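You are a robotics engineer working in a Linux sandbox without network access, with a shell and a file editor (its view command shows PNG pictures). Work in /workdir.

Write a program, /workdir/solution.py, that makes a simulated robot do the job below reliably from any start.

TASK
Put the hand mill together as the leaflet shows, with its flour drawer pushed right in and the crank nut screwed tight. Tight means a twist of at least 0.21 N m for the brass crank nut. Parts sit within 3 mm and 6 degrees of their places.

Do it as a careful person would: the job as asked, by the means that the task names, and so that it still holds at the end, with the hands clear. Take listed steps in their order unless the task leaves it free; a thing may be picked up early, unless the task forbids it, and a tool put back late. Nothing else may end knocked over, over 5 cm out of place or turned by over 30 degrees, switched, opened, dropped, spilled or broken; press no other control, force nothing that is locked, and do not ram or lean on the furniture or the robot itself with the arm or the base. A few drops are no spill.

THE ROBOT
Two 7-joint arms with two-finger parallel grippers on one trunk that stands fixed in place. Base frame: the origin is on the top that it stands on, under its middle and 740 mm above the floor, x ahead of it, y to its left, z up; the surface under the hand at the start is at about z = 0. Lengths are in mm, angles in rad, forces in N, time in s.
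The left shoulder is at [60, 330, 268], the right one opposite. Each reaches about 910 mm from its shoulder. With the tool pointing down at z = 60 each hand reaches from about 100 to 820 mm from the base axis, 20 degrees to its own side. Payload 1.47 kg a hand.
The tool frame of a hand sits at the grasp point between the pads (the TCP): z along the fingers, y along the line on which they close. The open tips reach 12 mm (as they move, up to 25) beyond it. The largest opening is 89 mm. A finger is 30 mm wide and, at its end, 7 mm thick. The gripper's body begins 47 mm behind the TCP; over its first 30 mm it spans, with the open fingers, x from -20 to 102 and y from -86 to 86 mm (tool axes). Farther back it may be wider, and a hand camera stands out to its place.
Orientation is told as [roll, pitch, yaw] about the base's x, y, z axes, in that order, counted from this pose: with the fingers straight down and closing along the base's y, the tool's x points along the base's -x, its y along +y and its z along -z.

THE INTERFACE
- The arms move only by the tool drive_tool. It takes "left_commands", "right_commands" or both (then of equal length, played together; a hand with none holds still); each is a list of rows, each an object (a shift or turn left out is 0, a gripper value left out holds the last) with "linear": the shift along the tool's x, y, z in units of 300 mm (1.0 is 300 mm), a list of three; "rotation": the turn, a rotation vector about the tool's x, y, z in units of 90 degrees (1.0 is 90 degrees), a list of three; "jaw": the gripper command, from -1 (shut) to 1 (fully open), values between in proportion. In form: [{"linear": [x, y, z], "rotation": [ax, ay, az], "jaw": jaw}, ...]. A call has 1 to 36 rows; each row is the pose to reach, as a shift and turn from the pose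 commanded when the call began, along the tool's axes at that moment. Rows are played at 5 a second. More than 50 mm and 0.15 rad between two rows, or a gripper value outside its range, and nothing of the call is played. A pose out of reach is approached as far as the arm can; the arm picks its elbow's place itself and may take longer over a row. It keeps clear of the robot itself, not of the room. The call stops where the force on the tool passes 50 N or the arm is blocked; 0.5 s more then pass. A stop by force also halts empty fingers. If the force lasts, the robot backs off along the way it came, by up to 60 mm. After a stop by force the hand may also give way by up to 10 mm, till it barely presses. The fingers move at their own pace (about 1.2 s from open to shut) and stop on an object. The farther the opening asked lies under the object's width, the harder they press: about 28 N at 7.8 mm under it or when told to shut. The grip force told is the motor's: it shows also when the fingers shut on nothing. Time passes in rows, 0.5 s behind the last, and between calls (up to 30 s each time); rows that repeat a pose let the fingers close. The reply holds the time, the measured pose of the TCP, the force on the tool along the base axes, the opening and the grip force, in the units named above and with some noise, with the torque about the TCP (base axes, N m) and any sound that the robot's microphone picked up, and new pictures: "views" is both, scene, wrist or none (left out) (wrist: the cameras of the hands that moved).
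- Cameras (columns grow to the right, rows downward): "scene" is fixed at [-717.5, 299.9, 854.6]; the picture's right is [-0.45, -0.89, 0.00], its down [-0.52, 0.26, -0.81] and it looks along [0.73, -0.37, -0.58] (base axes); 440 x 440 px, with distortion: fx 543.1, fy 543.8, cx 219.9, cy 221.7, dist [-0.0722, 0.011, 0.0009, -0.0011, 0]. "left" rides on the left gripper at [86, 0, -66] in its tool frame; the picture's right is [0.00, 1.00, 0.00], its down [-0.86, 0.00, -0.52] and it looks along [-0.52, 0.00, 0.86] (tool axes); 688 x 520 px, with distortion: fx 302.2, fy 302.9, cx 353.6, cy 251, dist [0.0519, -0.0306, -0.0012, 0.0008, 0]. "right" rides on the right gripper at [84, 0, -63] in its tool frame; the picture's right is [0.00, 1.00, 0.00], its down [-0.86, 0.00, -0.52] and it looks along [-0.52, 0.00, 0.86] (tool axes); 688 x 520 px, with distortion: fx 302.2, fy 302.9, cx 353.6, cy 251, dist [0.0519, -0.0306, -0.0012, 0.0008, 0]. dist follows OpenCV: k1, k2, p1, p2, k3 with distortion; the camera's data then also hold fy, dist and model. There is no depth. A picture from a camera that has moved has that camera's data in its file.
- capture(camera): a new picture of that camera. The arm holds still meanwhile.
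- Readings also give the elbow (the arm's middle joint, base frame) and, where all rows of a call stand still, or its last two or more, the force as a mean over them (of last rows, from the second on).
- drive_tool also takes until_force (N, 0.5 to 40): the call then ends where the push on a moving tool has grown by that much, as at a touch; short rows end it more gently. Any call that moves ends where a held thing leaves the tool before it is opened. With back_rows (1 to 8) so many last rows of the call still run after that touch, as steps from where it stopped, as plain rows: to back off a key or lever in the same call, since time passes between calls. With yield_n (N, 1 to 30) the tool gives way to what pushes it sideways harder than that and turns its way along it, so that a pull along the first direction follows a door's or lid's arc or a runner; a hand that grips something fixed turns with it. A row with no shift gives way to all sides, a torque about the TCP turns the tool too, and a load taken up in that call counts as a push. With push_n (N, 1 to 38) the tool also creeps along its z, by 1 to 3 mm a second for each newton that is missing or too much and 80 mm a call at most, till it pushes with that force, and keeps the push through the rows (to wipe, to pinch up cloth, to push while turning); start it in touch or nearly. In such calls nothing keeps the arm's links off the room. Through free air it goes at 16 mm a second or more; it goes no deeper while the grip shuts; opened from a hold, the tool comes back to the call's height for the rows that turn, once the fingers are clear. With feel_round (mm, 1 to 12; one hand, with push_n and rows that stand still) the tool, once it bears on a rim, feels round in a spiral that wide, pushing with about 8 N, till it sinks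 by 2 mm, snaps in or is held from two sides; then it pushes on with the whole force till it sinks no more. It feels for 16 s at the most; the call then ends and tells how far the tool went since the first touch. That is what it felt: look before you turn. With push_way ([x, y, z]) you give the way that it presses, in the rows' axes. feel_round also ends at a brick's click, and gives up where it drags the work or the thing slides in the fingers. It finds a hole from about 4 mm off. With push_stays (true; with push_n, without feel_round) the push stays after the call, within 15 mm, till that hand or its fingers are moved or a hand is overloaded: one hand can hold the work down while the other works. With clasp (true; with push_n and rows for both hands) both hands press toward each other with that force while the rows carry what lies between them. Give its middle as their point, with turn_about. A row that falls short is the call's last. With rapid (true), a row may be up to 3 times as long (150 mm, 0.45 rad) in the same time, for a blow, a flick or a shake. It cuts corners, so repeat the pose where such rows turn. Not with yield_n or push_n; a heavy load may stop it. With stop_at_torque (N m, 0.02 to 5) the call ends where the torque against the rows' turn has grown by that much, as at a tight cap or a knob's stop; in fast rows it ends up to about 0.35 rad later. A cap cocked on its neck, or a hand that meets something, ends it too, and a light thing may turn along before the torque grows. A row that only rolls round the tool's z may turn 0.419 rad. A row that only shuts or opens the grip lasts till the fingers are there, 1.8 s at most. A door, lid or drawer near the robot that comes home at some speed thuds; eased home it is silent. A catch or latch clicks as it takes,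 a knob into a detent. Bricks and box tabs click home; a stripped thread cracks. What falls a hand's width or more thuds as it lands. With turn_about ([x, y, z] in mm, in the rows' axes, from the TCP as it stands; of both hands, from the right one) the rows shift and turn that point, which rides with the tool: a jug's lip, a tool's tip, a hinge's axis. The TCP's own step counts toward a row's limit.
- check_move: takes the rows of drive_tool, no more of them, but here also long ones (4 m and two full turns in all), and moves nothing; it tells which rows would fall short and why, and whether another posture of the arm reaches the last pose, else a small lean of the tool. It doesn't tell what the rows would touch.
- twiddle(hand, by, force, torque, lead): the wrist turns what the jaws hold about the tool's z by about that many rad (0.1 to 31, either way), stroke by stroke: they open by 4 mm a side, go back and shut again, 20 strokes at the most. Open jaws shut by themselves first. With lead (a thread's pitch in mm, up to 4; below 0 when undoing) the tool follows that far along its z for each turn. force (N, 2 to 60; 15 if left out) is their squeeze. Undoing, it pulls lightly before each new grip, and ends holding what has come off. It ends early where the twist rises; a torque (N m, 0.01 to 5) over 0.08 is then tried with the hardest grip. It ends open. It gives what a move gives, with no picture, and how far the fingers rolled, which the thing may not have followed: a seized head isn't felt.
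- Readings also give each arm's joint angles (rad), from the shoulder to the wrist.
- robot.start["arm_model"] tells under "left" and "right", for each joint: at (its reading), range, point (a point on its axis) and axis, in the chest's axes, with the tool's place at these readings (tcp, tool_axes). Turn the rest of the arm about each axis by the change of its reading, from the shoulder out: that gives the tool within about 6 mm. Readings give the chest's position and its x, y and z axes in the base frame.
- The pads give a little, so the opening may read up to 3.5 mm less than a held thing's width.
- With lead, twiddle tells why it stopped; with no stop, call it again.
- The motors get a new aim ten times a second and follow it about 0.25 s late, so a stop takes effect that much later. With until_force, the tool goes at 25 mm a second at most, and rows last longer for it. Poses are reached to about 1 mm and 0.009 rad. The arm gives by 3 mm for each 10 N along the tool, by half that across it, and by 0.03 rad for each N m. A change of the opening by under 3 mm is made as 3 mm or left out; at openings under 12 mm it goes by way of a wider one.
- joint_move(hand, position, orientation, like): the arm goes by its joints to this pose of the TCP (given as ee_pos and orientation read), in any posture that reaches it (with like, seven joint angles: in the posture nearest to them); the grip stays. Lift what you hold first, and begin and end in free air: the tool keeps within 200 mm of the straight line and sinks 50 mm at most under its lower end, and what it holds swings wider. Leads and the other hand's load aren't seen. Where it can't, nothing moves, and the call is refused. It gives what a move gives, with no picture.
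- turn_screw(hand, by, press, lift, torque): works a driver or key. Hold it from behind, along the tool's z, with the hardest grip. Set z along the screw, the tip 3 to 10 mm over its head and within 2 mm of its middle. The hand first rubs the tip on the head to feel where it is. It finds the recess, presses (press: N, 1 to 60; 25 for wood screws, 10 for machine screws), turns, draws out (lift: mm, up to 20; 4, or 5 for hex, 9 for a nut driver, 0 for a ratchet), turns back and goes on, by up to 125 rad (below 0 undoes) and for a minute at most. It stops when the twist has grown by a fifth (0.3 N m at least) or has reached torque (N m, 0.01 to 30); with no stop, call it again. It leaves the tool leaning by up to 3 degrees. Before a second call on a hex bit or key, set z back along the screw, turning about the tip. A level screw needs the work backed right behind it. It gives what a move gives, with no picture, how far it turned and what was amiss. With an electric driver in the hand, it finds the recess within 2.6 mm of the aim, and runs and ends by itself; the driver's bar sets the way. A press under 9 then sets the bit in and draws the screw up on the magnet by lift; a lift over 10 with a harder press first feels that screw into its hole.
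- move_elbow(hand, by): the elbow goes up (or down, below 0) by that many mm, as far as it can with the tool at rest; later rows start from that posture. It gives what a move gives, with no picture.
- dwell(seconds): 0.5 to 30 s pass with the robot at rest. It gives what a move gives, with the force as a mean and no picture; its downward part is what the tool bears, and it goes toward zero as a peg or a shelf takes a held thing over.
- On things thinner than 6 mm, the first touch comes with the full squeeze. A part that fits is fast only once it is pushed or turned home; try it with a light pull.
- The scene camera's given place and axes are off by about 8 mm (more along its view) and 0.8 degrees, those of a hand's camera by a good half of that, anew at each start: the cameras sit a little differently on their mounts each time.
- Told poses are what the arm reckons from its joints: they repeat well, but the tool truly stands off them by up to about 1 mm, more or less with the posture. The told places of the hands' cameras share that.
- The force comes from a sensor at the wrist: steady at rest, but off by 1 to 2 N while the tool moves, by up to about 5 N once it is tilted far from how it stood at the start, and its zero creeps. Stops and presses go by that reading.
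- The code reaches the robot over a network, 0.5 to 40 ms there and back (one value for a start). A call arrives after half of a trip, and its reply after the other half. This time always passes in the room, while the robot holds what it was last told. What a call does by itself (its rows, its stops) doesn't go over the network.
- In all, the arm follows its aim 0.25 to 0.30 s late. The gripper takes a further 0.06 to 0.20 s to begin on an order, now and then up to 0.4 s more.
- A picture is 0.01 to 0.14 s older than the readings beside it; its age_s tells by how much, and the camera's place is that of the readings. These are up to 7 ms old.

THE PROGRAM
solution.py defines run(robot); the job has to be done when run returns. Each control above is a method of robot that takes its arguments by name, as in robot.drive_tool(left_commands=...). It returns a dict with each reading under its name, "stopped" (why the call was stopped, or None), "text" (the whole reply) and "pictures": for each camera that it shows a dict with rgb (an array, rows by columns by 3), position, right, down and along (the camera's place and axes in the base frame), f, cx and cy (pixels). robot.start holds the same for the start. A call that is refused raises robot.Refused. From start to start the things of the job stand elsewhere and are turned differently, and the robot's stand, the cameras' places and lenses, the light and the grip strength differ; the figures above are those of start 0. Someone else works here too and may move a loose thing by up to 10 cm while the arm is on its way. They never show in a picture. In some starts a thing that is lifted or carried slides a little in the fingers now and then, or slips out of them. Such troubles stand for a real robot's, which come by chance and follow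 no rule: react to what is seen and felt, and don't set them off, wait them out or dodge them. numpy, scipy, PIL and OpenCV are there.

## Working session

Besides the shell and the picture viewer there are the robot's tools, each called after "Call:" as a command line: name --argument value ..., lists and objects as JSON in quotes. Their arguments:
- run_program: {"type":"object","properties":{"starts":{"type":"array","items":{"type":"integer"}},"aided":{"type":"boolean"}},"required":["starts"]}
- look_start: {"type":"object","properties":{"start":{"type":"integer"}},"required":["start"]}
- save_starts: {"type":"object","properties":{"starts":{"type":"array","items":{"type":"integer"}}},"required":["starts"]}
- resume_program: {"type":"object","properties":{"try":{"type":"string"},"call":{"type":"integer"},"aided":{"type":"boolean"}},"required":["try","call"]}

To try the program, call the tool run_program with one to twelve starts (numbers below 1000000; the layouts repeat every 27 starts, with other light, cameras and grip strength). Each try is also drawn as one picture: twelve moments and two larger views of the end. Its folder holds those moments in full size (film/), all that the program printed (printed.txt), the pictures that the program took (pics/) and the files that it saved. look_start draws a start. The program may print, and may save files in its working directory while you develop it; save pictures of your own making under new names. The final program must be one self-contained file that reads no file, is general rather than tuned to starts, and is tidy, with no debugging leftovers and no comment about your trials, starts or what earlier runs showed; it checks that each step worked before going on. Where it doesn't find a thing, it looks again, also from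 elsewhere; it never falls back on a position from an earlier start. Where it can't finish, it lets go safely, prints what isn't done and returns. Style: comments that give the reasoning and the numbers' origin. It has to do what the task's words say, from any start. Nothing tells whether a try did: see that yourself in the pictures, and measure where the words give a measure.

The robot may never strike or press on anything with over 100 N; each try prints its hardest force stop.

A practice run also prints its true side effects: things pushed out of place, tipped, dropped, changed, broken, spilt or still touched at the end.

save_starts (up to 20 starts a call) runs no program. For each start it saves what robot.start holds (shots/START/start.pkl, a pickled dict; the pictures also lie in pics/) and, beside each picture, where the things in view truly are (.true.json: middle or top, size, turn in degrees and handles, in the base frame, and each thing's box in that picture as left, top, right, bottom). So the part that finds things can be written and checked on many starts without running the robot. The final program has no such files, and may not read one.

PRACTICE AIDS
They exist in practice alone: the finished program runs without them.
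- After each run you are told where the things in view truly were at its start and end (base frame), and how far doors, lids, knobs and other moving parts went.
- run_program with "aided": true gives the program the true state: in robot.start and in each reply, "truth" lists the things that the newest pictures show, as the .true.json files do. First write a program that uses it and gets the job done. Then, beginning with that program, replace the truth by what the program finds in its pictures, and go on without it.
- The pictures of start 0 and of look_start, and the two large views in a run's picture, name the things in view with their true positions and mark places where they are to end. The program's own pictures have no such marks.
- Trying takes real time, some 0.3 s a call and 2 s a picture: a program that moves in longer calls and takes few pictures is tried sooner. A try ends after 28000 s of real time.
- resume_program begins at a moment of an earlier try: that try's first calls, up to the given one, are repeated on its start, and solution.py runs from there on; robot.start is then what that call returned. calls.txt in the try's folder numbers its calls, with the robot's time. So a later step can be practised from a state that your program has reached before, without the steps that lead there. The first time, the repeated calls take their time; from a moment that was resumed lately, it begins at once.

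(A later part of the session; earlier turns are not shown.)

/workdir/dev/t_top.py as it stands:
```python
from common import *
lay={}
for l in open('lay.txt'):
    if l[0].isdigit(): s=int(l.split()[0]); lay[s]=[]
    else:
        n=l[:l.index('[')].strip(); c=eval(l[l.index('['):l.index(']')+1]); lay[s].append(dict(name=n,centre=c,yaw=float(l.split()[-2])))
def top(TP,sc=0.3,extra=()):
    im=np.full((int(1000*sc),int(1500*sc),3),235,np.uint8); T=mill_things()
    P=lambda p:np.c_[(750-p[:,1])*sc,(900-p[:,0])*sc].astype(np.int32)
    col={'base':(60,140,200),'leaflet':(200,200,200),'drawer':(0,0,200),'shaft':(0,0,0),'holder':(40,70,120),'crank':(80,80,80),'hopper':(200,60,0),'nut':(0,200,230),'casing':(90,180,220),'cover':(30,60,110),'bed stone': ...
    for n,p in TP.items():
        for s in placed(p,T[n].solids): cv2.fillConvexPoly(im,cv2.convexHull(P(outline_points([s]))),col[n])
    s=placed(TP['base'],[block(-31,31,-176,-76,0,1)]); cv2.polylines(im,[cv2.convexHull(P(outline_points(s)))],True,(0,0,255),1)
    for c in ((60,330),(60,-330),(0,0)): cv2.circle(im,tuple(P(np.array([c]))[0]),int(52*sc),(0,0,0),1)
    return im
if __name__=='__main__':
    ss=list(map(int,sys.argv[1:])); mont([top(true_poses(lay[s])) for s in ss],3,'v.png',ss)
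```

```bash
cd /workdir; sed -n 290,530p dev/src/60_job.py; cat dev/hook_log.py dev/hook_aid.py dev/tr.sh dev/lg.py dev/data.py dev/common.py
```

```text
        view = arm.look()
        self.measure_mill(view)
        thing.pose = upright(*thing.pose[:2, 3], self.mill.pose[2, 3] + step.seat, yaw_of(thing.pose))
        rocks = 0.06 if step.name == "crank" else 1e-3
        self.room.measure(view, thing, play_of([2, 2, 0.3 if step.name == "shaft" else 3, rocks, rocks, 0.1]))
        print(step.name, "sits", six_of(inverse(self.mill.pose) @ thing.pose))
        if step.name != "crank":
            self.take_in(thing)

    def fit_drawer(self, arm, step):
        drawer = arm.load
        above, on_apron, inside = self.take_aim(arm, step, self.bring(arm, self.way_in(step), 1))
        arm.go(above)
        arm.go(raised(on_apron, 6), 8)
        arm.straight(raised(on_apron, -3), 0.8, until_force=3)
        print("apron", arm.tool[2, 3] - on_apron[2, 3])
        height = arm.tool[2, 3] + 0.7 - on_apron[2, 3]
        arm.go(raised(on_apron, height))
        if not arm.straight(raised(inside, height), CREEP, until_force=TOUCH):
            raise Trouble("the drawer caught on its slot")
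        self.let_go(arm, 60)
        self.push_drawer(drawer)

    def push_drawer(self, drawer):
        """The fingers' edges push on the drawer's front, to both sides of its knob."""
        start = (inverse(self.mill.pose) @ drawer.pose)[1, 3]
        options = []
        for arm in self.room.arms:
            clearance = self.planner.clearance(arm, 36, skip=["drawer"])
            for lean in (0, 0.2, -0.2, 0.4, -0.4):
                for turn in SIDES:
                    tool = Grip(36, 36, 16, lean).tool(turn, lean)
                    spheres = hand_spheres(36)
                    centres = carried(tool, spheres[:, :3])
                    ahead = (centres[:, 1] + spheres[:, 3])[centres[:, 2] < 39].max() + 8
                    way = [self.mill.pose @ upright(0, y - ahead, z) @ tool
                           for y, z in ((start - 5, 70), (start - 5, 15), (-72, 15))]
                    plan = clearance.best_posture(way)
                    if plan:
                        cost = plan[0] + 3 * abs(lean) + 0.5 * joint_distance(arm.q, plan[1])
                        options.append((cost, arm, plan[1], way))
        if not options:
            raise Trouble("no hand can push the drawer")
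        _, arm, posture, way = min(options, key=lambda option: option[0])
        self.room.make_way_for(arm)
        arm.grip(36)
        arm.travel(posture)
        before = self.mill.pose
        self.measure_mill(arm.look())
        way = [self.mill.pose @ inverse(before) @ pose for pose in way]
        arm.go(way[0])
        if not arm.straight(way[1], 4, until_force=TOUCH):
            raise Trouble("the fingers met something in front of the drawer")
        inward = self.mill.pose[:3, 1]
        arm.straight(pose_of(8 * inward) @ way[2], CREEP, until_force=TOUCH)
        print("pushed", (arm.tool - way[2])[:3, 3] @ inward)
        arm.go(pose_of(-6 * inward) @ arm.aim)
        arm.go(raised(arm.aim, 55))
        view = arm.look()
        drawer.pose = self.mill.pose @ DrawerStep.HOME
        self.measure_mill(view)
        self.room.measure(view, drawer, play_of([1, 5, 1, 0.005, 0.005, 0.01]))
        print("drawer sits", six_of(inverse(self.mill.pose) @ drawer.pose))
        self.take_in(drawer)

    # --- The nut -----------------------------------------------------------------------------

    def look_at_nut(self, arm, wrist):
        """Measures nut and crank from above, with the last joint at this angle. Tells how far
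        the nut stands over its seat."""
        nut, crank = self.things["nut"], self.things["crank"]
        for other_angle in (0, 1.5, -1.5):
            arm.travel(np.r_[self.over_nut[:6], np.clip(wrist + other_angle, -2.9, 2.9)])
            view = arm.look()
            self.measure_mill(view)
            # The crank may have turned along to anywhere, so it hides nothing as yet.
            crank.pose, yaw = None, yaw_of(crank.pose)
            found = self.room.measure(view, nut, play_of([3, 3, 3, 0.01, 0.01, 1e-3]),
                                      [upright(z=z) for z in np.arange(-9, 9, 0.5)])
            crank.pose = upright(*nut.pose[:2, 3], self.mill.pose[2, 3] + 228, yaw)
            if found and self.find_crank_turn(view):
                if other_angle:
                    arm.travel(np.r_[self.over_nut[:6], wrist])
                return nut.pose[2, 3] - self.mill.pose[2, 3] - NUT_DOWN
        raise Trouble("the nut and the crank cannot be made out")

    def find_crank_turn(self, view):
        crank = self.things["crank"]
        before, options = crank.pose, []
        for turned in equal_turns(12):
            crank.pose = before @ turned
            sighting = self.room.sighting(view, crank)
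            poses = [crank.pose @ upright(yaw=yaw) for yaw in np.radians(np.arange(-15, 15))]
            options += [(sighting.strength(pose) * len(sighting.edges) ** 0.5, pose) for pose in poses if len(sighting.edges)]
        crank.pose = max(options, key=lambda option: option[0], default=(0, before))[1]
        return self.room.measure(view, crank, play_of([1, 1, 1, 0.04, 0.04, 0.1]))

    def on_nut(self, arm):
        """Lowers the open fingers round the nut."""
        x, y, z = self.things["nut"].pose[:3, 3]
        tool = upright(x, y, z, yaw_of(arm.aim @ self.grip.tool(0, 0))) @ self.grip.tool(0, 0)
        arm.go(raised(tool, 22), 10)
        if not arm.straight(tool, 3, until_force=TOUCH):
            raise Trouble("the fingers met something beside the nut")

    def off_nut(self, arm):
        arm.grip(self.grip.opening)
        arm.go(raised(arm.aim, 45), 12)

    def turn_nut(self, arm, by, per_row, torque):
        """One clockwise stroke; tells whether the twist rose to the torque."""
        self.on_nut(arm)
        arm.grip(0)
        if abs(arm.opening - self.grip.width) > 3.5:
            raise Trouble("the fingers did not close on the nut")
        angles = np.linspace(0, by, int(by / per_row) + 2)[1:]
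        reply = arm.play([arm.aim @ upright(yaw=angle) for angle in angles], stop_at_torque=torque)
        self.off_nut(arm)
        return "torque" in (reply["stopped"] or "")

    def run_nut_down(self, arm):
        """Once the nut is down, it only takes the crank round with it, which does no harm."""
        nut, to_go = self.things["nut"], 247 - NUT_DOWN
        for _ in range(4):
            angle = 2 * np.pi * (to_go / PITCH + 0.7)
            for _ in range(4):
                reply = arm.call("twiddle", arm.aim, hand=arm.name, by=min(angle, 31), torque=0.15, lead=PITCH)
                arm.aim = arm.tool
                angle -= reply["fingers rolled"]
                if reply["stopped"] or angle < 1:
                    break
            nut.pose = upright(*arm.tool[:2, 3], self.mill.pose[2, 3] + NUT_DOWN)
            self.off_nut(arm)
            to_go = self.look_at_nut(arm, 0)
            print("to go", to_go)
            if to_go < 1.5:
                return
            self.on_nut(arm)
        raise Trouble("the nut does not run down its thread")

    def turn_crank_to(self, arm, yaw):
        """By the nut, and clockwise only, which cannot loosen it."""
        for _ in range(5):
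            by = (yaw_of(self.things["crank"].pose) - yaw + 0.06) % (2 * np.pi) - 0.06
            print("crank to turn", by)
            if by < 0.05:
                return
            by = min(by - 0.01, 3.3)
            self.look_at_nut(arm, -by / 2)
            self.turn_nut(arm, by, 0.12, 0.2)
            self.look_at_nut(arm, by / 2)
        raise Trouble("the crank does not turn")

    def tighten(self, arm):
        """Crank, shaft and runner turn at 0.07 N m, so the other hand has to stop the crank."""
        crank, helper = self.things["crank"], self.room.other(arm)
        stop = self.planner.crank_stop(helper, upright(*crank.pose[:3, 3]), self.turning(self.over_nut))
        if not stop:
            raise Trouble("the other hand cannot reach the crank")
        _, posture, way, bearing = stop
        self.turn_crank_to(arm, bearing + 0.7)
        helper.grip(0)
        helper.travel(posture)
        helper.go(way[1], 8)
        tight = False
        for torque in (0.3, 0.3, 0.3, 0.24, 0.24):
            # The stop pushes the crank sideways; the pads take that best when they face that way.
            facing = arm.q[6] + yaw_of(arm.tool @ DOWN) - bearing - 0.4
            self.look_at_nut(arm, wrap(facing + 0.5, np.pi) - 0.5)
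            tight = self.turn_nut(arm, 1.2, 0.035, torque)
            if tight:
                break
        helper.go(way[0], 12)
        helper.travel(helper.home)
        if not tight:
            raise Trouble("the nut is down, but could not be tightened")

    def fit_nut(self, arm):
        nut = arm.load
        options = arm.postures(raised(arm.tool, 38))
        self.over_nut = options[cdist([arm.q], options).argmin()]
        nut.in_hand = arm.load = None
        self.run_nut_down(arm)
        self.tighten(arm)
        self.look_at_nut(arm, arm.q[6])
        self.turn_crank_to(arm, yaw_of(self.mill.pose))
        arm.travel(arm.home)

    # --- The whole ---------------------------------------------------------------------------

    def attempt(self, step):
        plan = self.plan(step)
        move = (not plan or plan.cost > 2 * EASY) and self.prepare(step)
        print("plan", step.name, plan and (round(plan.cost, 1), plan.arm.name, round(tilt_of(plan.grasp), 2), plan.posture), move and move[0].name)
        if move:
            moved, plan, spot = move
            self.pick(self.things[moved.name], plan)
            self.put_down(plan.arm, spot)
            return False
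        if not plan:
            raise RuntimeError("no plan")
        self.pick(self.things[step.name], plan)
        (self.fit_drawer if step.name == "drawer" else self.fit_part)(plan.arm, step)
        return True

    def run(self):
        self.room.survey()
        for step in STEPS:
            for _ in range(6):
                try:
                    if self.attempt(step):
                        break
                except (Slipped, Lost) as trouble:
                    print("TROUBLE", step.name, trouble)
                    arm = self.room.last_arm
                    if arm.load and isinstance(trouble, Lost):
                        raise
                    if arm.load:
                        arm.load.in_hand = arm.load = None
                    arm.look()
                    arm.grip(self.grip.opening)
                    arm.go(raised(arm.aim, max(30, 200 - arm.aim[2, 3])))
                    self.room.find_things([arm.look()])


def way_down(spot):
    return [raised(spot, 55), spot]


def run(robot):
    Job(robot).run()


# ======================= dev hooks (not in the final program) =======================
import pickle as _pickle, sys as _sys, time as _time, traceback as _tb
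np.set_printoptions(suppress=True, precision=2, linewidth=160)
LOG = []
TRUTH = {}
class _Robot:
    def __init__(self, robot):
        self._r = robot; self.start = robot.start; self.Refused = robot.Refused; self.n = 0; self.pics = 0
        self._note(robot.start)
    def _note(self, reply):
        for t in reply.get("truth") or []: TRUTH[t["name"]] = t
    def __getattr__(self, name):
        def f(**k):
            self.n += 1
            try:
                r = getattr(self._r, name)(**k)
            except self.Refused as e:
                print(f"  [{self.n}] {name} REFUSED {e}"); raise
            self._note(r)
            self.last = r
            return r
        return f
TRACE = open("trace.txt", "w")
_call = Arm.call
def _call2(self, control, aim, **k):
    try:
        return _call(self, control, aim, **k)
    finally:
        r = self.robot.last
        opts = {a: b for a, b in k.items() if not a.endswith("commands") and a not in ("hand", "position", "orientation", "like")}
        rows = k.get(self.name + "_commands", [])
        off = six_of(inverse(aim) @ self.tool)
        known = ("text", "truth", "pictures", "arm_model", "t", "stopped")
        extra = {a: b for a, b in r.items() if not a.startswith(("left_", "right_", "chest", "stopped ", "left joints", "right joints")) and a not in known}
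        stop = (r.get("stopped") or "").replace("the force on the tool changed by as much as was asked; the commanded pose now lies on the row's line, as far along as the tool got", "touch")
        fr = _sys._getframe(1); chain = []
        while fr and len(chain) < 4 and fr.f_code.co_name != "run":
            chain.append(fr.f_code.co_name); fr = fr.f_back
        print(self.robot.n, f"t={r.get('t')}", self.name[0], "<".join(chain), len(rows), opts or "", "aim", aim[:3, 3].round(1), "off", off[:3].round(1), (off[3:] * 1000).round(), "F", self.force, "M", self.moment, "w", self.opening, stop, extra or "", file=TRACE, flush=True)
        if "push_n" in k or control == "twiddle": print("   TEXT", " | ".join(l for l in r["text"].splitlines() if not l.startswith(("left_", "right_", "chest", "truth")))[:900], file=TRACE, flush=True)
Arm.call = _call2
_print = print
def print(*a, **k):
    if "file" in k or not QUIET or a[0] in ("cpu", "TROUBLE"): _print(*a, **k)
    if "file" not in k: _print("#", *a, file=TRACE, flush=True)
QUIET = True
_look = Arm.look
def _look2(self):
    r = self.robot.capture(camera=self.name); pic = r["pictures"][self.name]
    self.robot.pics += 1
    fr = _sys._getframe(1)
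    LOG.append(dict(call=self.robot.n, arm=self.name, where=fr.f_code.co_name, line=fr.f_lineno, pic={k: v for k, v in pic.items() if k != "rgb"}, png=cv2.imencode(".png", np.asarray(pic["rgb"], np.uint8))[1] if SAVE_PICS else None,
                    truth=r.get("truth"), all_truth=dict(TRUTH), q={a.name: a.q for a in self.room.arms}, opening={a.name: a.opening for a in self.room.arms}, tool=self.tool, camera=self.camera,
                    mount=self.mount.copy(), poses={n: t.pose for n, t in self.room.things.items()}, load=self.load and (self.load.name, self.load.in_hand)))
    return self.view_of(pic)
Arm.look = _look2
SAVE_PICS = False
_run = run
def run(robot):
    t = _time.process_time()
    rb = _Robot(robot)
    try:
        _run(rb)
    except Exception:
        _tb.print_exc(file=TRACE); _print(_tb.format_exc().splitlines()[-1])
    finally:
        _pickle.dump(LOG, open("log.pkl", "wb"))
        print("cpu", round(_time.process_time() - t), "calls", rb.n, "pics", rb.pics)
TRUE_NAMES={'hand mill base':('base',(0,20,-49)),'flour drawer':('drawer',(0,-20,-20)),'grey bed stone':('bed stone',(0,0,-12)),'beige runner stone':('runner stone',(0,0,-20)),
 'stone casing':('casing',(0,0,-33)),'mill cover':('cover',(0,0,-13.5)),'blue hopper':('hopper',(0,0,-30)),'drive shaft':('shaft',(0,0,-72)),'mill crank':('crank',(-4.5,0,-23)),
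 'brass crank nut':('nut',(0,0,-8.5)),'mill leaflet':('leaflet',(0,0,-132.5)),'shaft holder':('holder',(0,0,-20))}
def true_poses(truth):
    out={}
    for t in truth:
        if t['name'] in TRUE_NAMES:
            n,o=TRUE_NAMES[t['name']]
            p=upright(*t['centre'],np.radians(t['yaw']))@upright(*o)
            if abs(p[2,3])<1.1: p[2,3]=0
            out[n]=p
    return out
def _find(self, views):
    for t in TRUTH.values():
        if t['tilt'] > 8: print('TILTED', t); raise RuntimeError('tilted')
    for n, p in true_poses(list(TRUTH.values())).items():
        if n in self.things and (self.things[n].pose is None or apart(p, self.things[n].pose) > 6): self.things[n].pose = p
    if self.things['holder'].pose is None: self.things['holder'].pose = raised(self.things['shaft'].pose, -8)
    print("missing:", [n for n, t in self.things.items() if t.pose is None])
Room.find_things = _find
#!/bin/bash
# tr.sh RUN:START [regex]  : comment lines, stops and push texts
d=$(ls -d /workdir/runs/*${1/:/_start}); grep -E "${2:-^#|stopped|TEXT|Error|Trouble}" $d/trace.txt | sed -E "s/right joints allow[^|]*//; s/left joints allow[^|]*//; s/ +/ /g; s/the commanded pose[^{]*//; s/play<straight<//; s/\{'until_force': [0-9.]+\}//" | cut -c1-${3:-210}
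import pickle,sys,glob
run=glob.glob("/workdir/runs/*"+sys.argv[1].replace(":","_start"))[0]
L=pickle.load(open(run+'/log.pkl','rb')); last={}
for e in L:
    ch=[]
    for t in e['truth'] or []:
        v=(t['centre'],t['yaw'],t['tilt'])
        if last.get(t['name'],v)!=v: ch.append(f"{t['name']} {v}")
        last[t['name']]=v
    if ch or len(sys.argv)>2: print(e['call'],e['arm'],e['where'],e['tool'][:3,3].round(),*ch)
from common import *
class FakeRoom: pass
_B={}
def builds(s):
    if s not in _B:
        st=pickle.load(open(f'/workdir/shots/{s%27}/start.pkl','rb')); _B[s]={n:Build(n,st) for n in('left','right')}
    return _B[s]
MASTB=np.array(beads(0, (0, 0, 25), (0, 0, 85), 60, 2) + beads(0, (-5, 0, 110), (-170, 0, 750), 30, 22))
def load(run):
    d=glob.glob('/workdir/runs/*'+run.replace(':','_start'))[0]; s=int(d.split('start')[1])
    L=pickle.load(open(d+'/log.pkl','rb')); fs=[f for f in sorted(glob.glob(d+'/pics/*.png'),key=lambda f:int(os.path.basename(f).split('_')[0])) if not os.path.basename(f).startswith('000')]
    assert len(fs)==len(L),(run,len(fs),len(L))
    for e,f in zip(L,fs): e['file']=f; e['s']=s; e['run']=run
    return L
def view(e,mount):
    pic=dict(e['pic'],rgb=cv2.imread(e['file'])[...,::-1]); B=builds(e['s'])
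    tool=told_pose(pic)@inverse(e['camera']); parts=[(MASTB[:,1:4],MASTB[:,4])]
    for n,b in B.items():
        c,r=b.spheres(e['q'][n],hand_spheres(e['opening'][n]))
        if n==e['arm']: h=hand_spheres(e['opening'][n]); c[len(LINKS):]=carried(tool,h[:,:3])
        parts.append((c,r))
    return View(pic,tool,mount,tuple(np.concatenate(a) for a in zip(*parts)))
def scene_of(e):
    """things at their true poses for this picture; the held one in hand"""
    T=mill_things(); TP=true_poses([t for t in e['all_truth'].values() if t['tilt']<3])
    for n,p in TP.items(): T[n].pose=p
    if e['load']:
        n,ih=e['load']; th=T[n]; ih=ih.copy(); now=true_poses(e['truth']).get(n)
        if now is not None: ih=upright(z=(inverse(e['tool'])@now)[2,3]-ih[2,3])@ih
        th.in_hand=ih; th.pose=None
    return T
def sight(v,T,th):
    oth=[s for o in T.values() if o is not th and (o.pose is not None or o.held) for s in placed(v.tool@o.in_hand if o.held else o.pose,o.solids)]
    return Sighting(v,th,oth)
import sys,glob,pickle,json,time,os; sys.path.insert(0,'/workdir/dev')
exec(''.join(open(f).read() for f in sorted(glob.glob('/workdir/dev/src/*.py'))))
from mont import mont
np.set_printoptions(suppress=True,linewidth=200,precision=2)
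class FakeRobot:
    def __init__(s,start): s.start=start
def truth_of(s):
    T={}
    for c in ('scene','left','right'):
        for t in json.load(open(f'/workdir/shots/{s%27}/pics/000_{c}.true.json'))['things']: T[t['name']]=t
    return T
def tool_of(d,n): return pose_of(d[n+'_ee_pos'],Rotation.from_euler('xyz',d[n+'_orientation']).as_matrix())@DOWN
def view_of(d,mounts,n=None,bare=False):
    n=n or list(d['pictures'])[0]
    tool=tool_of(d,n); h=hand_spheres(d[n+'_grip_width'])
    if bare: h=h[:0]
    return View(d['pictures'][n],tool,mounts[n],(carried(tool,h[:,:3]),h[:,3]))
def draw(sightings,scale=3,pad=25,gain=1.0):
    v=sightings[0].view
    px=np.concatenate([s.expected(s.pose)[0] for s in sightings if len(s.edges)] or [np.array([[344,260.]])])
    x0,y0=np.maximum(px.min(0)-pad,0).astype(int); x1,y1=(px.max(0)+pad).astype(int)
    im=np.clip(v.rgb[y0:y1,x0:x1,::-1]*gain,0,255).astype(np.uint8)
    if scale>20: scale=scale/max(im.shape[:2])
    im=cv2.resize(im,None,fx=scale,fy=scale,interpolation=cv2.INTER_CUBIC)
    for s in sightings:
        if not len(s.edges): continue
        p,_=s.expected(s.pose)
        ok=(np.abs(s.misses()[0])<1)&(s.weight>0.1) if hasattr(s,'found') else np.zeros(len(p),bool)
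        for q,o in zip(p,ok):
            cv2.circle(im,tuple((((q-[x0,y0]+0.5)*scale-0.5)*16).round().astype(int)),20,(0,255,0) if o else (255,0,255),-1,cv2.LINE_AA,4)
    return im
def finger_fit(views):
    import copy
    v=copy.copy(views[0]); v.smooth=np.max([w.smooth for w in views],0); v.rgb=v.smooth; v.sight=np.full_like(v.sight,1e4)
    f=open_fingers(); s=Sighting(v,f)
    q=fit([s],{f:RIGID},reaches=(40,25,12,6,3),calibrate=True)
    return s,q
def rectify(v,pose,z,half,res=0.2,cx=0,cy=0,grid=10,gain=1):
    xs=np.arange(-half,half,res)
    P=grid_points(xs+cx,xs+cy,z).transpose(1,0,2)[::-1]
    im=np.clip(v.sample(v.rgb,v.project(carried(pose,P)))[...,::-1]*gain,0,255).astype(np.uint8).copy()
    for g in np.arange(-200,201,grid):
        i=int(round((g-cx+half)/res)); j=len(xs)-1-int(round((g-cy+half)/res))
        for gy in np.arange(-200,201,grid):
            jj=len(xs)-1-int(round((gy-cy+half)/res))
            cv2.circle(im,(i,jj),1,(0,0,255) if g and gy else (255,255,0),-1)
    return im
_init=Thing.__init__
def _init2(self,name,solids,edges,*a,**k):
    _init(self,name,solids,edges,*a,**k); self.groups=[len(e) for e in edges]
    self.edges=np.c_[self.edges,np.repeat(np.arange(len(edges)),self.groups)]
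Thing.__init__=_init2
exec(open('/workdir/dev/truthmap.py').read())
def dims(sightings,quiet=False):
    """per edge group: shift along out and along z that best explains the misses; applied"""
    th=sightings[0].thing; rows=[]
    for s in sightings:
        if not len(s.edges): continue
        m,J,_=s.misses(); rows.append(np.c_[s.edges[:,11],m,(J[:,:3]*s.edges[:,3:6]).sum(1),J[:,2],s.weight])
    rows=np.concatenate(rows); out=[]
    for g in range(len(th.groups)):
        r=rows[rows[:,0]==g]
        if len(r)<4: out.append((g,0,0,0,0,0,0)); continue
        x=np.zeros(2)
        for sc in (2,1,.7,.5):
            w=r[:,4]/(1+((r[:,1]+r[:,2:4]@x)/sc)**2)**2
            H=r[:,2:4].T*w@r[:,2:4]+np.eye(2)*0.3
            x=-np.linalg.solve(H,r[:,2:4].T*w@r[:,1])
        res=r[:,1]+r[:,2:4]@x
        k=th.edges[:,11]==g; th.edges[k,:3]+=th.edges[k,3:6]*x[0]+[0,0,x[1]]
        out.append((g,len(r),np.mean((np.abs(res)<1)&(r[:,4]>.1)),np.median(np.abs(res)),*np.sqrt(np.diag(np.linalg.inv(H)))*.5,0))
    return out
def report(th,orig,out):
    for g,n,ok,med,s1,s2,_ in out:
        k=np.flatnonzero(th.edges[:,11]==g)[0]; e=th.edges[k]; d=e[:3]-orig[k,:3]
        print(f'   {th.name} g{g} at {e[:3].round(2)} out {e[3:6].round(0)} d_out {d[:2]@e[3:5]:+.2f}±{s1:.2f} dz {d[2]:+.2f}±{s2:.2f} n={n} ok={ok:.2f} med={med:.2f}')
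```

```bash
cd /workdir; ls runs; cat dev/truthmap.py dev/mont.py; cat dev/t_plan.py
```

```text
002_start1
004_start4
005_start4
006_start4
007_start14
008_start21
009_start9
010_start9
011_start16
012_start2
012_start3
012_start5
012_start9
013_start9
014_start10
014_start16
015_start16
015_start9
016_start9
017_start9
018_start13
018_start2
018_start7
TRUE_NAMES={'hand mill base':('base',(0,20,-49)),'flour drawer':('drawer',(0,-20,-20)),'grey bed stone':('bed stone',(0,0,-12)),'beige runner stone':('runner stone',(0,0,-20)),
 'stone casing':('casing',(0,0,-33)),'mill cover':('cover',(0,0,-13.5)),'blue hopper':('hopper',(0,0,-30)),'drive shaft':('shaft',(0,0,-72)),'mill crank':('crank',(-4.5,0,-23)),
 'brass crank nut':('nut',(0,0,-8.5)),'mill leaflet':('leaflet',(0,0,-132.5)),'shaft holder':('holder',(0,0,-20))}
def true_poses(truth):
    out={}
    for t in truth:
        if t['name'] in TRUE_NAMES:
            n,o=TRUE_NAMES[t['name']]
            p=upright(*t['centre'],np.radians(t['yaw']))@upright(*o)
            if abs(p[2,3])<1.1: p[2,3]=0
            out[n]=p
    return out
import sys,cv2,numpy as np
def mont(ims,cols,out,labels=None):
    h=max(i.shape[0] for i in ims);w=max(i.shape[1] for i in ims)
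    rows=(len(ims)+cols-1)//cols
    M=np.zeros((rows*h,cols*w,3),np.uint8)
    for k,i in enumerate(ims):
        M[k//cols*h:k//cols*h+i.shape[0],k%cols*w:k%cols*w+i.shape[1]]=i
        if labels: cv2.putText(M,str(labels[k]),(k%cols*w+3,k//cols*h+14),0,0.45,(0,255,255),1)
    cv2.imwrite(out,M)
if __name__=='__main__':
    cols=int(sys.argv[1]); sc=float(sys.argv[2]); crop=eval(sys.argv[3]); fs=sys.argv[4:]
    ims=[cv2.imread(f) for f in fs]
    if crop: ims=[i[crop[1]:crop[3],crop[0]:crop[2]] for i in ims]
    ims=[cv2.resize(i,None,fx=sc,fy=sc,interpolation=cv2.INTER_CUBIC if sc>1 else cv2.INTER_AREA) for i in ims]
    mont(ims,cols,'/workdir/dev/v.png',[f.split('/')[-1][:-4] for f in fs])
from t_p4 import *
import builtins
for s in map(int,sys.argv[1:]) if sys.argv[1:] else range(27):
    j=setup(s); out=[]; t=time.time()
    for n,p in (('runner stone',upright(250,-470)),('cover',upright(150,60)),('leaflet',None)):
        if j.things[n].pose is None: j.things[n].pose=p
    j.room.table_edges=np.array([[-1,0,-60.],[1,0,-800],[0,1,-600],[0,-1,-600]])
    for step in STEPS:
        th=j.things[step.name]
        for k in range(4):
            b=j.plan(step); mv=(not b or b.cost>2*EASY) and j.prepare(step)
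            if not mv: break
            out.append(f'[{b and round(b.cost,1)} move {mv[0].name} {mv[1].arm.name[0]}{mv[1].cost:.1f} w{mv[1].grip.width}]'); j.things[mv[0].name].pose=mv[2]
        out.append(f'{b.arm.name[0]}{b.cost:.1f}'+"'"*round(tilt_of(b.grasp)/.2)+'W'*int(b.posture[5]<0) if b else 'NO-'+step.name)
        th.pose=j.way_in(step)[-1] if step.name!='drawer' else j.mill.pose@step.HOME
        if step.name=='nut' and b:
            th.in_hand=inverse(b.grasp); o=[j.planner.to_place(b.arm,th,b.grip,b.grasp,[p@tt for p in j.way_in(step)]) for tt in equal_turns(16)]
            q=min([x for x in o if x and j.can_screw(b.arm,x[1])],key=lambda x:x[0])[1]
            op=b.arm.postures(raised(b.arm.tool_at(q),-45)); q=op[cdist([q],op).argmin()]; b.arm.opening=38
            st=j.planner.crank_stop(j.room.other(b.arm),upright(*j.things['crank'].pose[:3,3]),j.turning(q),yaw_of(j.things['crank'].pose))
            out.append(f'stop {st[0]:.1f} q{st[1].round(1)}' if st else 'NO-stop')
        elif step.name!='crank': j.take_in(th)
    print(s,*out,round(time.time()-t),'s',flush=True)
```

View /workdir/start0/pics/000_scene.png

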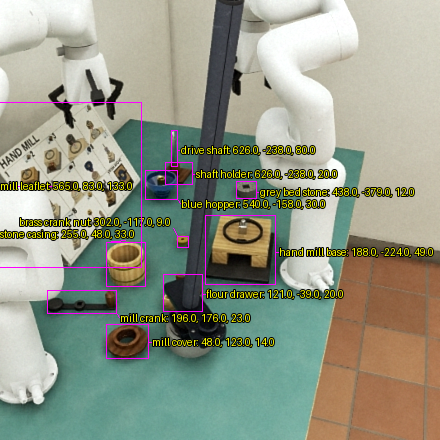

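```bash
cd /workdir; head -60 runs/018_start2/trace.txt | cut -c1-260 | tail -42; echo; grep -n "" runs/018_start7/trace.txt | sed -n 15,70p | cut -c1-260; python3 dev/lg.py 018:7
```

```text
25 t=36.3 r play<straight<pick<attempt 20 {'until_force': 5.0} aim [ 337.1 -125.7   33.7] off [ 0.2 -0.2 -0.2] [-4.  1.  2.] F [0.  0.1 0.1] M [-0.01  0.01  0.01] w 70.0  
26 t=38.2 r play<grip<pick<attempt 1  aim [ 337.1 -125.7   33.7] off [-0.  -0.1 -0.3] [-4. -1.  2.] F [ 0.  -0.3  0.4] M [0.02 0.01 0.01] w 61.6  
27 t=39.2 r play<grip<pick<attempt 1  aim [ 337.1 -125.7   33.7] off [-0.  -0.1 -0.2] [-4. -1.  2.] F [0.1 0.3 0. ] M [-0.04  0.02  0.02] w 70.3  
# TROUBLE drawer the fingers did not close on the drawer
29 t=40.0 r play<grip 1  aim [ 337.1 -125.7   33.7] off [-0.  -0.1 -0.2] [-4. -1.  2.] F [0.1 0.  0.2] M [-0.01  0.01  0.01] w 70.3  
30 t=42.0 r play<straight<go 7  aim [ 337.1 -125.7  200. ] off [ 0.6  0.1 -0.5] [-6. -2.  2.] F [ 0.2  0.2 -0.4] M [-0.01  0.03  0.02] w 70.3  
# missing: []
# plan drawer (np.float64(3.5), 'right', np.float64(0.4), array([-0.7 , -0.3 ,  1.11,  2.54,  0.77,  1.04, -2.41])) False
32 t=43.3 r play<grip<pick<attempt 1  aim [ 337.1 -125.7  200. ] off [ 0.3  0.1 -0.2] [-3. -1.  2.] F [0.1 0.  0. ] M [0.   0.02 0.01] w 70.3  
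33 t=44.5 r leg<<genexpr><try_travel<travel 0  aim [ 337.1 -125.7  110. ] off [ 0.4 -0.2 -0.1] [3. 1. 4.] F [0.3 0.  0.3] M [-0.02  0.03  0.02] w 70.3  
# measure drawer  67 1.0 [-0.92 -0.32 -0.13  0.   -0.   -0.01]
35 t=45.2 r play<straight<go<pick 1  aim [ 336.7 -126.5  110. ] off [ 0.5  0.6 -0. ] [ 6. -0. -1.] F [0.3 0.2 0. ] M [-0.03  0.03  0.02] w 70.3  
36 t=49.8 r play<straight<pick<attempt 20 {'until_force': 5.0} aim [ 336.7 -126.5   33.7] off [0.  0.5 0.2] [ 6. -0. -1.] F [ 0.1  0.1 -0.1] M [0.   0.02 0.01] w 70.3  
37 t=51.7 r play<grip<pick<attempt 1  aim [ 336.7 -126.5   33.7] off [-0.   0.5 -0. ] [ 4. -0. -1.] F [-0.1  0.   0.1] M [0.01 0.02 0.01] w 61.6  
38 t=52.7 r play<grip<pick<attempt 1  aim [ 336.7 -126.5   33.7] off [-0.   0.5 -0. ] [ 4. -0. -1.] F [0.  0.3 0. ] M [-0.03  0.    0.02] w 70.3  
# TROUBLE drawer the fingers did not close on the drawer
40 t=53.5 r play<grip 1  aim [ 336.7 -126.5   33.7] off [-0.   0.5 -0. ] [ 4. -0. -1.] F [ 0.1  0.2 -0.1] M [-0.02  0.02  0.02] w 70.3  
41 t=55.5 r play<straight<go 7  aim [ 336.7 -126.5  200. ] off [ 0.2 -0.1  0.1] [ 3. -2. -1.] F [ 0.   0.1 -0.4] M [0.   0.02 0.01] w 70.3  
# missing: []
# plan drawer (np.float64(3.6), 'right', np.float64(0.2), array([ 0.47, -0.2 ,  0.08,  2.63,  0.31,  0.77, -1.95])) False
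43 t=56.8 r play<grip<pick<attempt 1  aim [ 336.7 -126.5  200. ] off [-0.1 -0.1 -0.2] [ 5. -0. -1.] F [ 0.2  0.  -0.4] M [0.02 0.05 0.02] w 70.3  
44 t=58.8 r leg<<genexpr><try_travel<travel 0  aim [ 334.  -123.4  110. ] off [ 0.1 -0.4  0.5] [-2.  1.  1.] F [ 0.2  0.1 -0.1] M [-0.01  0.03  0.02] w 70.3  
# measure drawer  66 1.0 [ 0.07  0.75  0.23  0.   -0.   -0.  ]
46 t=59.6 r play<straight<go<pick 1  aim [ 333.6 -122.7  110. ] off [ 0.2 -0.1  0.6] [-2.  1. -2.] F [ 0.4  0.1 -0.1] M [-0.01  0.05  0.02] w 70.3  
47 t=64.2 r play<straight<pick<attempt 20 {'until_force': 5.0} aim [ 333.6 -122.7   32.1] off [-0.2 -0.1 -0.2] [-2.  3. -2.] F [ 0.1  0.1 -0.3] M [-0.02  0.02  0.02] w 70.3  
48 t=65.9 r play<grip<pick<attempt 1  aim [ 333.6 -122.7   32.1] off [-0.1 -0.1 -0.4] [-4.  1. -2.] F [ 0.1 -0.1  0.1] M [0.   0.02 0.01] w 61.6  
49 t=66.9 r play<grip<pick<attempt 1  aim [ 333.6 -122.7   32.1] off [-0.1 -0.1 -0.3] [-4.  1. -2.] F [ 0.1 -0.2 -0.2] M [0.03 0.03 0.01] w 70.0  
# TROUBLE drawer the fingers did not close on the drawer
51 t=67.7 r play<grip 1  aim [ 333.6 -122.7   32.1] off [-0.1 -0.  -0.3] [-4.  1. -2.] F [ 0.  -0.1  0. ] M [0.02 0.01 0.01] w 70.0  
52 t=69.6 r play<straight<go 7  aim [ 333.6 -122.7  200. ] off [-0.5  0.1 -0.5] [-2.  1.  0.] F [0.1 0.2 0. ] M [-0.03  0.02  0.01] w 70.0  
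# missing: []
# plan drawer (np.float64(3.6), 'right', np.float64(0.2), array([ 0.79, -0.21, -0.24,  2.64,  0.22,  0.75, -1.87])) False
54 t=71.0 r play<grip<pick<attempt 1  aim [ 333.6 -122.7  200. ] off [-0.4  0.1 -0.1] [-0.  1.  0.] F [ 0.2 -0.1 -0.3] M [0.02 0.03 0.01] w 70.0  
55 t=72.1 r leg<<genexpr><try_travel<travel 0  aim [ 333.6 -122.7  110. ] off [-0.1  0.3  0.2] [ 1.  1. -3.] F [ 0.1  0.2 -0.3] M [-0.04  0.03  0.02] w 70.0  
# measure drawer  66 1.0 [-0.79  0.01  0.34  0.   -0.   -0.  ]
57 t=72.9 r play<straight<go<pick 1  aim [ 333.  -123.2  110. ] off [ 0.1  0.2 -0.2] [-1.  1. -3.] F [-0.2  0.1 -0.2] M [-0.01 -0.02  0.  ] w 70.0  
58 t=77.5 r play<straight<pick<attempt 20 {'until_force': 5.0} aim [ 333.  -123.2   32.1] off [ 0.2  0.  -0.2] [-0.  1. -5.] F [-0.1  0.  -0.6] M [0.   0.   0.01] w 70.0  
59 t=79.2 r play<grip<pick<attempt 1  aim [ 333.  -123.2   32.1] off [ 0.1  0.1 -0.6] [-2.  1. -5.] F [0.  0.3 0. ] M [-0.04  0.01  0.02] w 61.6  
60 t=80.2 r play<grip<pick<attempt 1  aim [ 333.  -123.2   32.1] off [ 0.1  0.2 -0.5] [-2.  1. -5.] F [ 0.3  0.2 -0.3] M [-0.03  0.05  0.02] w 70.3  
# TROUBLE drawer the fingers did not close on the drawer
62 t=81.0 r play<grip 1  aim [ 333.  -123.2   32.1] off [ 0.1  0.2 -0.5] [-2.  1. -5.] F [ 0.3  0.1 -0.1] M [-0.02  0.04  0.02] w 70.3  
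63 t=82.9 r play<straight<go 7  aim [ 333.  -123.2  200. ] off [ 0.  -0.7 -0.4] [ 0.  1. -1.] F [ 0.1  0.  -0.3] M [0.01 0.03 0.01] w 70.0  

15:21 t=32.3 r leg<<genexpr><try_travel<travel 0  aim [  86.6 -110.3  110. ] off [ 0.3 -0.1  0.3] [2. 2. 1.] F [0.4 0.3 0.2] M [-0.03  0.06  0.01] w 26.0  
16:# measure drawer  53 0.94 [-0.09 -0.03 -0.25 -0.    0.   -0.  ]
17:23 t=33.2 r play<straight<go<pick 1  aim [  86.6 -110.3  110. ] off [ 0.3 -0.1  0.4] [3. 2. 2.] F [0.3 0.2 0.3] M [-0.01  0.04  0.  ] w 26.0  
18:24 t=37.4 r play<straight<pick<attempt 18 {'until_force': 5.0} aim [  86.6 -110.3   38.5] off [-0.1  0.7  0. ] [1. 2. 2.] F [0.2 0.  0.1] M [0.   0.03 0.  ] w 26.0  
19:25 t=38.9 r play<grip<pick<attempt 1  aim [  86.6 -110.3   38.5] off [-0.1  0.7  0. ] [1. 2. 2.] F [0.2 0.1 0.2] M [0.   0.04 0.01] w 4.0  
20:26 t=41.3 r play<straight<go<pick 9  aim [  86.6 -110.3  110. ] off [ 0.1  0.4 -0.2] [ 1. -0.  2.] F [ 0.1 -0.1 -0.3] M [ 0.02  0.01 -0.02] w 4.0  
21:# measure drawer held 39 0.66 [ 0.19  0.4  -0.83  0.    0.    0.  ]
22:28 t=44.3 r leg<<genexpr><try_travel<bring 0  aim [253.6 -89.3 210.1] off [-0.1  0.1 -0.4] [ 0. -3.  1.] F [ 0.   0.1 -0.3] M [-0.01  0.02  0.  ] w 4.0  
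23:29 t=45.8 r leg<leg<<genexpr><try_travel 0  aim [ 323.7 -249.8  145.6] off [0.1 0.  0.4] [-0.  0. -1.] F [ 0.   0.  -0.3] M [-0.01  0.02  0.  ] w 4.0  
24:30 t=47.4 r leg<leg<<genexpr><try_travel 0  aim [ 285.9 -395.    92.8] off [-0.1  0.4  0. ] [0. 2. 2.] F [ 0.1  0.1 -0.4] M [-0.03  0.03  0.  ] w 4.0  
25:# measure drawer held 44 0.77 [-0.28  0.37  0.59  0.    0.01  0.  ]
26:32 t=49.1 r play<straight<go<put_down 5  aim [ 286.4 -395.3   50.2] off [0.  0.  0.1] [2. 1. 1.] F [ 0.1  0.1 -0.4] M [-0.01  0.04  0.01] w 4.0  
27:33 t=52.1 r play<straight<put_down<attempt 16 {'until_force': 5.0} aim [ 286.4 -395.3   32.2] off [-2.2  0.  -6.3] [ 2.  1. -1.] F [-0.3  0.4  1. ] M [-0.04  0.01  0.01] w 4.0 stopped in row 13 (right hand): touch 
28:34 t=53.9 r play<grip<let_go<put_down 1  aim [ 286.6 -395.8   38.9] off [ 0.1  0.  -0. ] [0. 0. 0.] F [0.1 0.1 0.2] M [-0.03  0.02  0.01] w 12.7  
29:35 t=55.7 r play<straight<go<let_go 6  aim [ 286.6 -395.8   98.9] off [-0.4  0.3  0.3] [1. 2. 2.] F [0.1 0.  0.1] M [-0.01  0.03  0.  ] w 12.7  
30:# plan drawer (np.float64(3.5), 'left', np.float64(0.2), array([-0.97,  1.27, -0.91,  0.64,  0.92,  1.27, -0.31])) False
31:36 t=58.3 r leg<<genexpr><try_travel<travel 0  aim [  60.  -620.1  335. ] off [-0.1  0.  -0.2] [-2.  2. -2.] F [0.  0.1 0.3] M [-0.01  0.01 -0.01] w 12.7  
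32:37 t=59.5 l play<grip<pick<attempt 1  aim [-39.2 602.4 335. ] off [ 0.  -0.1 -0.2] [ 4. -2. -4.] F [ 0.1 -0.1 -0.1] M [0.03 0.01 0.  ] w 69.9  
33:38 t=64.2 l leg<<genexpr><try_travel<travel 0  aim [124.9 346.1 405.8] off [-0.5 -0.2 -0.4] [ 0.  4. -1.] F [ 0.2 -0.2  0. ] M [0.02 0.03 0.  ] w 69.9  
34:39 t=65.7 l leg<leg<<genexpr><try_travel 0  aim [345.7 299.1 397.6] off [ 0.4  0.4 -0.3] [ 0. -4.  3.] F [ 0.3 -0.1  0.1] M [0.   0.04 0.03] w 69.9  
35:40 t=67.2 l leg<leg<<genexpr><try_travel 0  aim [386.6 -35.1 312.4] off [-0.4  1.6  0.1] [ 5. -0. -1.] F [-0.1 -0.1 -0.1] M [0.02 0.   0.  ] w 69.9  
36:41 t=68.7 l leg<leg<<genexpr><try_travel 0  aim [417.9 -23.2 496.1] off [0.2 0.3 0.2] [-2. -1.  0.] F [ 0.  -0.4 -0.3] M [0.09 0.   0.01] w 69.9  
37:42 t=70.2 l leg<leg<<genexpr><try_travel 0  aim [560.  -87.8 399.7] off [0.1 0.3 0.7] [-3.  2. -1.] F [-0.2 -0.2 -0.4] M [ 0.05 -0.03  0.01] w 69.9  
38:43 t=71.9 l leg<<genexpr><try_travel<travel 0  aim [ 311.2 -389.   110. ] off [-0.5  1.6  0.8] [ 1. -5.  3.] F [-0.4  0.5 -0.6] M [-0.05 -0.05  0.  ] w 69.9  
39:# measure drawer  79 0.3 [-1.16  1.72  0.02  0.    0.    0.04]
40:# TROUBLE drawer the drawer is no longer where it was
41:46 t=72.9 l play<grip 1  aim [ 311.2 -389.   110. ] off [ 0.3  0.1 -0.2] [ 2. -1.  2.] F [ 0.  -0.4 -0.1] M [0.08 0.   0.01] w 69.9  
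42:47 t=74.2 l play<straight<go 4  aim [ 311.2 -389.   200. ] off [-8.2  0.7 31.8] [-2.  4.  0.] F [ 0.  -0.2  0. ] M [0.04 0.   0.01] w 69.9  {'left hand out of reach, approached as far as the arm can': 'row 3 (row 3: the arm is stretched; short by 11.0 mm an
43:Traceback (most recent call last):
44:  File "solution.py", line 1770, in run
45:    if self.attempt(step):
46:       ~~~~~~~~~~~~^^^^^^
47:  File "solution.py", line 1761, in attempt
48:    self.pick(self.things[step.name], plan)
49:    ~~~~~~~~~^^^^^^^^^^^^^^^^^^^^^^^^^^^^^^
50:  File "solution.py", line 1435, in pick
51:    raise Lost(f"the {mark.name} is no longer where it was", mark)
52:<run_path>.Lost: the drawer is no longer where it was
53:
54:During handling of the above exception, another exception occurred:
55:
56:Traceback (most recent call last):
57:  File "solution.py", line 1855, in run
58:    _run(rb)
59:    ~~~~^^^^
60:  File "solution.py", line 1790, in run
61:    Job(robot).run()
62:    ~~~~~~~~~~~~~~^^
63:  File "solution.py", line 1781, in run
64:    arm.go(raised(arm.aim, max(30, 200 - arm.aim[2, 3])))
65:    ~~~~~~^^^^^^^^^^^^^^^^^^^^^^^^^^^^^^^^^^^^^^^^^^^^^^^
66:  File "solution.py", line 903, in go
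67:    raise Trouble(f"the {self.name} hand was held up on its way")
68:<run_path>.Trouble: the left hand was held up on its way
69:# cpu 8 calls 47 pics 13
27 right pick [  87. -111.  110.] flour drawer ([86.0, -84.0, 92.0], 108.0, 0)
31 right put_down [ 286. -395.   93.] flour drawer ([312.0, -392.0, 74.0], 23.0, 0)
44 left pick [ 310. -389.  109.] flour drawer ([313.0, -392.0, 20.0], 23.0, 0)
```

```bash
cd /workdir; tail -45 runs/018_start13/trace.txt | cut -c1-300; tail -12 runs/018_start13/calls.txt | cut -c1-400; cat dev/t_p4.py | head -30
```

```text
20 t=28.3 l play<grip<pick<attempt 1  aim [339.6 240.1 335.5] off [ 0.5 -0.   0.2] [-0.  2.  2.] F [ 0.   0.1 -0.2] M [-0.02  0.01  0.  ] w 74.1  
21 t=31.0 l leg<<genexpr><try_travel<travel 0  aim [365.  -26.4 258.8] off [0.9 0.4 0.4] [-3.  1. -1.] F [0.2 0.3 0.1] M [-0.04  0.03  0.01] w 74.1  
22 t=33.6 l leg<<genexpr><try_travel<travel 0  aim [ 224.5 -292.9  110. ] off [ 0.7 -0.2  0.5] [ 4. -1. -1.] F [ 0.1  0.3 -0.2] M [-0.04  0.02  0.01] w 74.1  
# measure bed stone  91 0.88 [-0.55  0.31 -0.8   0.    0.    0.  ]
24 t=34.4 l play<straight<go<pick 1  aim [ 225.1 -292.7  110. ] off [-0.  -0.   0.4] [ 2. -1. -0.] F [ 0.1  0.3 -0.3] M [-0.04  0.02  0.01] w 74.1  
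25 t=39.0 l play<straight<pick<attempt 20 {'until_force': 5.0} aim [ 225.1 -292.7   33.8] off [-0.1 -0.1 -0. ] [ 2. -1. -0.] F [0.1 0.3 0. ] M [-0.05  0.02  0.01] w 74.1  
26 t=40.9 l play<grip<pick<attempt 1  aim [ 225.1 -292.7   33.8] off [ 0.1 -0.1 -0.1] [ 2. -1. -0.] F [0.2 0.3 0.2] M [-0.03  0.04  0.  ] w 58.1  
27 t=43.5 l play<straight<go<pick 10  aim [ 225.1 -292.7  110. ] off [ 0.3 -0.3 -0.3] [ 2. -2. -0.] F [ 0.5  0.1 -1.7] M [-0.03  0.09  0.  ] w 58.1  
# measure bed stone held 81 0.89 [ 0.53  0.39  1.07 -0.   -0.01  0.  ]
29 t=45.9 l leg<<genexpr><try_travel<bring 0  aim [ 286.4 -281.   249.9] off [ 0.1  0.4 -0.2] [ 0.  3. -4.] F [ 0.2  0.1 -1.4] M [-0.02  0.04 -0.01] w 58.1  
30 t=48.4 l leg<<genexpr><try_travel<bring 0  aim [345.3 -11.1 269. ] off [0.4 0.  0.3] [-2. -4. -2.] F [ 0.1  0.2 -1.4] M [-0.03  0.02  0.01] w 58.1  
31 t=50.8 l leg<<genexpr><try_travel<bring 0  aim [256.5  98.1 160. ] off [ 0.2  0.1 -0.1] [-0.  4. -4.] F [ 0.   0.5 -1.6] M [-0.07  0.   -0.01] w 58.1  
32 t=51.9 l leg<<genexpr><try_travel<bring 0  aim [256.5  98.1  90. ] off [ 0.8  0.  -0.4] [ 2. -6. -3.] F [ 0.3  0.2 -1.2] M [-0.04  0.06  0.  ] w 58.1  
# measure bed stone held 81 1.0 [ 0.26 -0.02 -0.17 -0.    0.   -0.  ]
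34 t=53.5 l play<straight<go<put_down 5  aim [256.7  98.2  46.8] off [ 0.7 -0.3  0.2] [-2.  3. -1.] F [ 0.1  0.3 -1.3] M [-0.04  0.03  0.  ] w 58.1  
35 t=56.6 l play<straight<put_down<attempt 15 {'until_force': 5.0} aim [256.7  98.2  28.8] off [-0.6 -0.2 -5.6] [-2.  1. -3.] F [-0.1  0.6 -0.1] M [-0.05 -0.02  0.  ] w 58.1 stopped in row 13 (left hand): touch 
36 t=57.6 l play<grip<let_go<put_down 1  aim [256.3  97.9  34.4] off [0. 0. 0.] [0. 0. 0.] F [ 0.   0.4 -0.2] M [-0.05  0.01  0.  ] w 67.6  
37 t=59.4 l play<straight<go<let_go 6  aim [256.3  97.9  94.4] off [-0.2 -0.1 -0.2] [ 1.  2. -0.] F [0.2 0.4 0. ] M [-0.05  0.03 -0.01] w 67.6  
# plan drawer (np.float64(2.5), 'left', np.float64(0.0), array([-1.9 ,  0.04,  0.42,  2.37, -0.03,  0.74, -0.57])) False
38 t=60.8 l play<grip<pick<attempt 1  aim [256.3  97.9  94.4] off [-0.3 -0.2 -0.2] [ 1.  2. -0.] F [ 0.2  0.5 -0.1] M [-0.06  0.02 -0.01] w 70.3  
39 t=63.9 l leg<<genexpr><try_travel<travel 0  aim [ 184.5 -115.9  160.9] off [ 0.1  0.5 -0.2] [-0. -0.  2.] F [ 0.3  0.2 -0.2] M [-0.02  0.04 -0.01] w 70.3  
40 t=65.2 l leg<<genexpr><try_travel<travel 0  aim [100.5 -95.3 110. ] off [ 0.5  0.6 -0.1] [3. 0. 3.] F [ 0.4  0.  -0.2] M [0.   0.06 0.  ] w 70.3  
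41 t=66.3 l leg<<genexpr><try_travel<travel 0  aim [100.5 -95.3 110. ] off [ 0.2  0.8 -0. ] [3. 0. 3.] F [ 0.3  0.2 -0.3] M [-0.02  0.04  0.  ] w 70.3  
42 t=67.3 l leg<<genexpr><try_travel<travel 0  aim [100.5 -95.3 110. ] off [ 0.2  0.8 -0. ] [3. 0. 3.] F [ 0.4  0.1 -0.3] M [-0.02  0.07  0.  ] w 70.3  
43 t=68.4 l leg<<genexpr><try_travel<travel 0  aim [100.5 -95.3 110. ] off [ 0.2  0.8 -0. ] [3. 0. 3.] F [ 0.3  0.2 -0.3] M [-0.03  0.06  0.  ] w 70.3  
Traceback (most recent call last):
  File "solution.py", line 1855, in run
    _run(rb)
    ~~~~^^^^
  File "solution.py", line 1790, in run
    Job(robot).run()
    ~~~~~~~~~~~~~~^^
  File "solution.py", line 1770, in run
    if self.attempt(step):
       ~~~~~~~~~~~~^^^^^^
  File "solution.py", line 1761, in attempt
    self.pick(self.things[step.name], plan)
    ~~~~~~~~~^^^^^^^^^^^^^^^^^^^^^^^^^^^^^^
  File "solution.py", line 1429, in pick
    arm.travel(plan.posture)
    ~~~~~~~~~~^^^^^^^^^^^^^^
  File "solution.py", line 957, in travel
    raise Trouble(f"the {self.name} arm found no free way")
<run_path>.Trouble: the left arm found no free way
# cpu 4 calls 43 pics 11
32 51.9 s joint_move
33 51.9 s capture
34 53.5 s drive_tool
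35 56.6 s drive_tool
36 57.6 s drive_tool
37 59.4 s drive_tool
38 60.8 s drive_tool
39 63.9 s joint_move
40 65.2 s joint_move
41 66.3 s joint_move
42 67.3 s joint_move
43 68.4 s joint_move
from t_top import *
def setup(s):
    st=pickle.load(open(f'/workdir/shots/{s}/start.pkl','rb'))
    j=Job(FakeRobot(st)); TP=true_poses(lay[s])
    for n,p in TP.items(): j.things[n].pose=p
    if 'holder' not in TP and 'shaft' in TP: j.things['holder'].pose=raised(TP['shaft'],-8)
    for a in j.room.arms: j.room.choose_home(a)
    return j
def why(c,tools):
    steps=[tools[0]]
    for g in tools[1:]: steps+=between(steps[-1],g,35,0.3)
    ce=np.array([carried(t,c.hand[:,:3]) for t in steps]); w=slice(len(LINKS),None)
    sl=c.solids.distance(ce)-c.allowance[w]; i=np.unravel_index(sl.argmin(),sl.shape)
    oth=(cdist(ce.reshape(-1,3),c.other)-c.other_radius).min(1).reshape(ce.shape[:2])-c.grown[w]-8
    n=[len(c.arm.postures(t)) for t in steps]
    return f'hand {c.of_hand(steps).min():.0f} solid {sl.min():.0f} step{i[0]} sph{c.hand[i[1]].round()} size{c.solids.size[i[2]].round()} other {oth.min():.0f} npost {min(n)}'
if __name__=='__main__':
  for s in map(int,sys.argv[1:]):
    j=setup(s); step=STEPS[0]; th=j.things['drawer']
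    for arm in j.room.arms:
        pk=[]
        for y,lean,yaw in [(y,l,w) for y in (18,30) for w in (1,-1) for l in (0,0.2,-0.2,0.4,-0.4)]:
            g=upright(0,y,8+21.5+15*abs(lean),yaw*np.pi/2)@DOWN@pose_of(turn=rot_y(lean))
            way=[j.things['base'].pose@p for p in (upright(0,-143,60),upright(0,-143,15.5),upright(0,-90-y,15.5))]
            c=Clearance(arm,72,placed(inverse(g),th.solids),skip=['drawer'],load_skip=['base'],other_parked=True)
            tools=[p@g for p in way]; b=c.best_posture(tools); p=j.plan_pick(arm,step,g)
            if b or y==30 and abs(lean)<0.3: print(s,arm.name,y,yaw,lean,'pick',p and round(p[0],1),'place',round(b[0],1) if b else why(c,tools))
```

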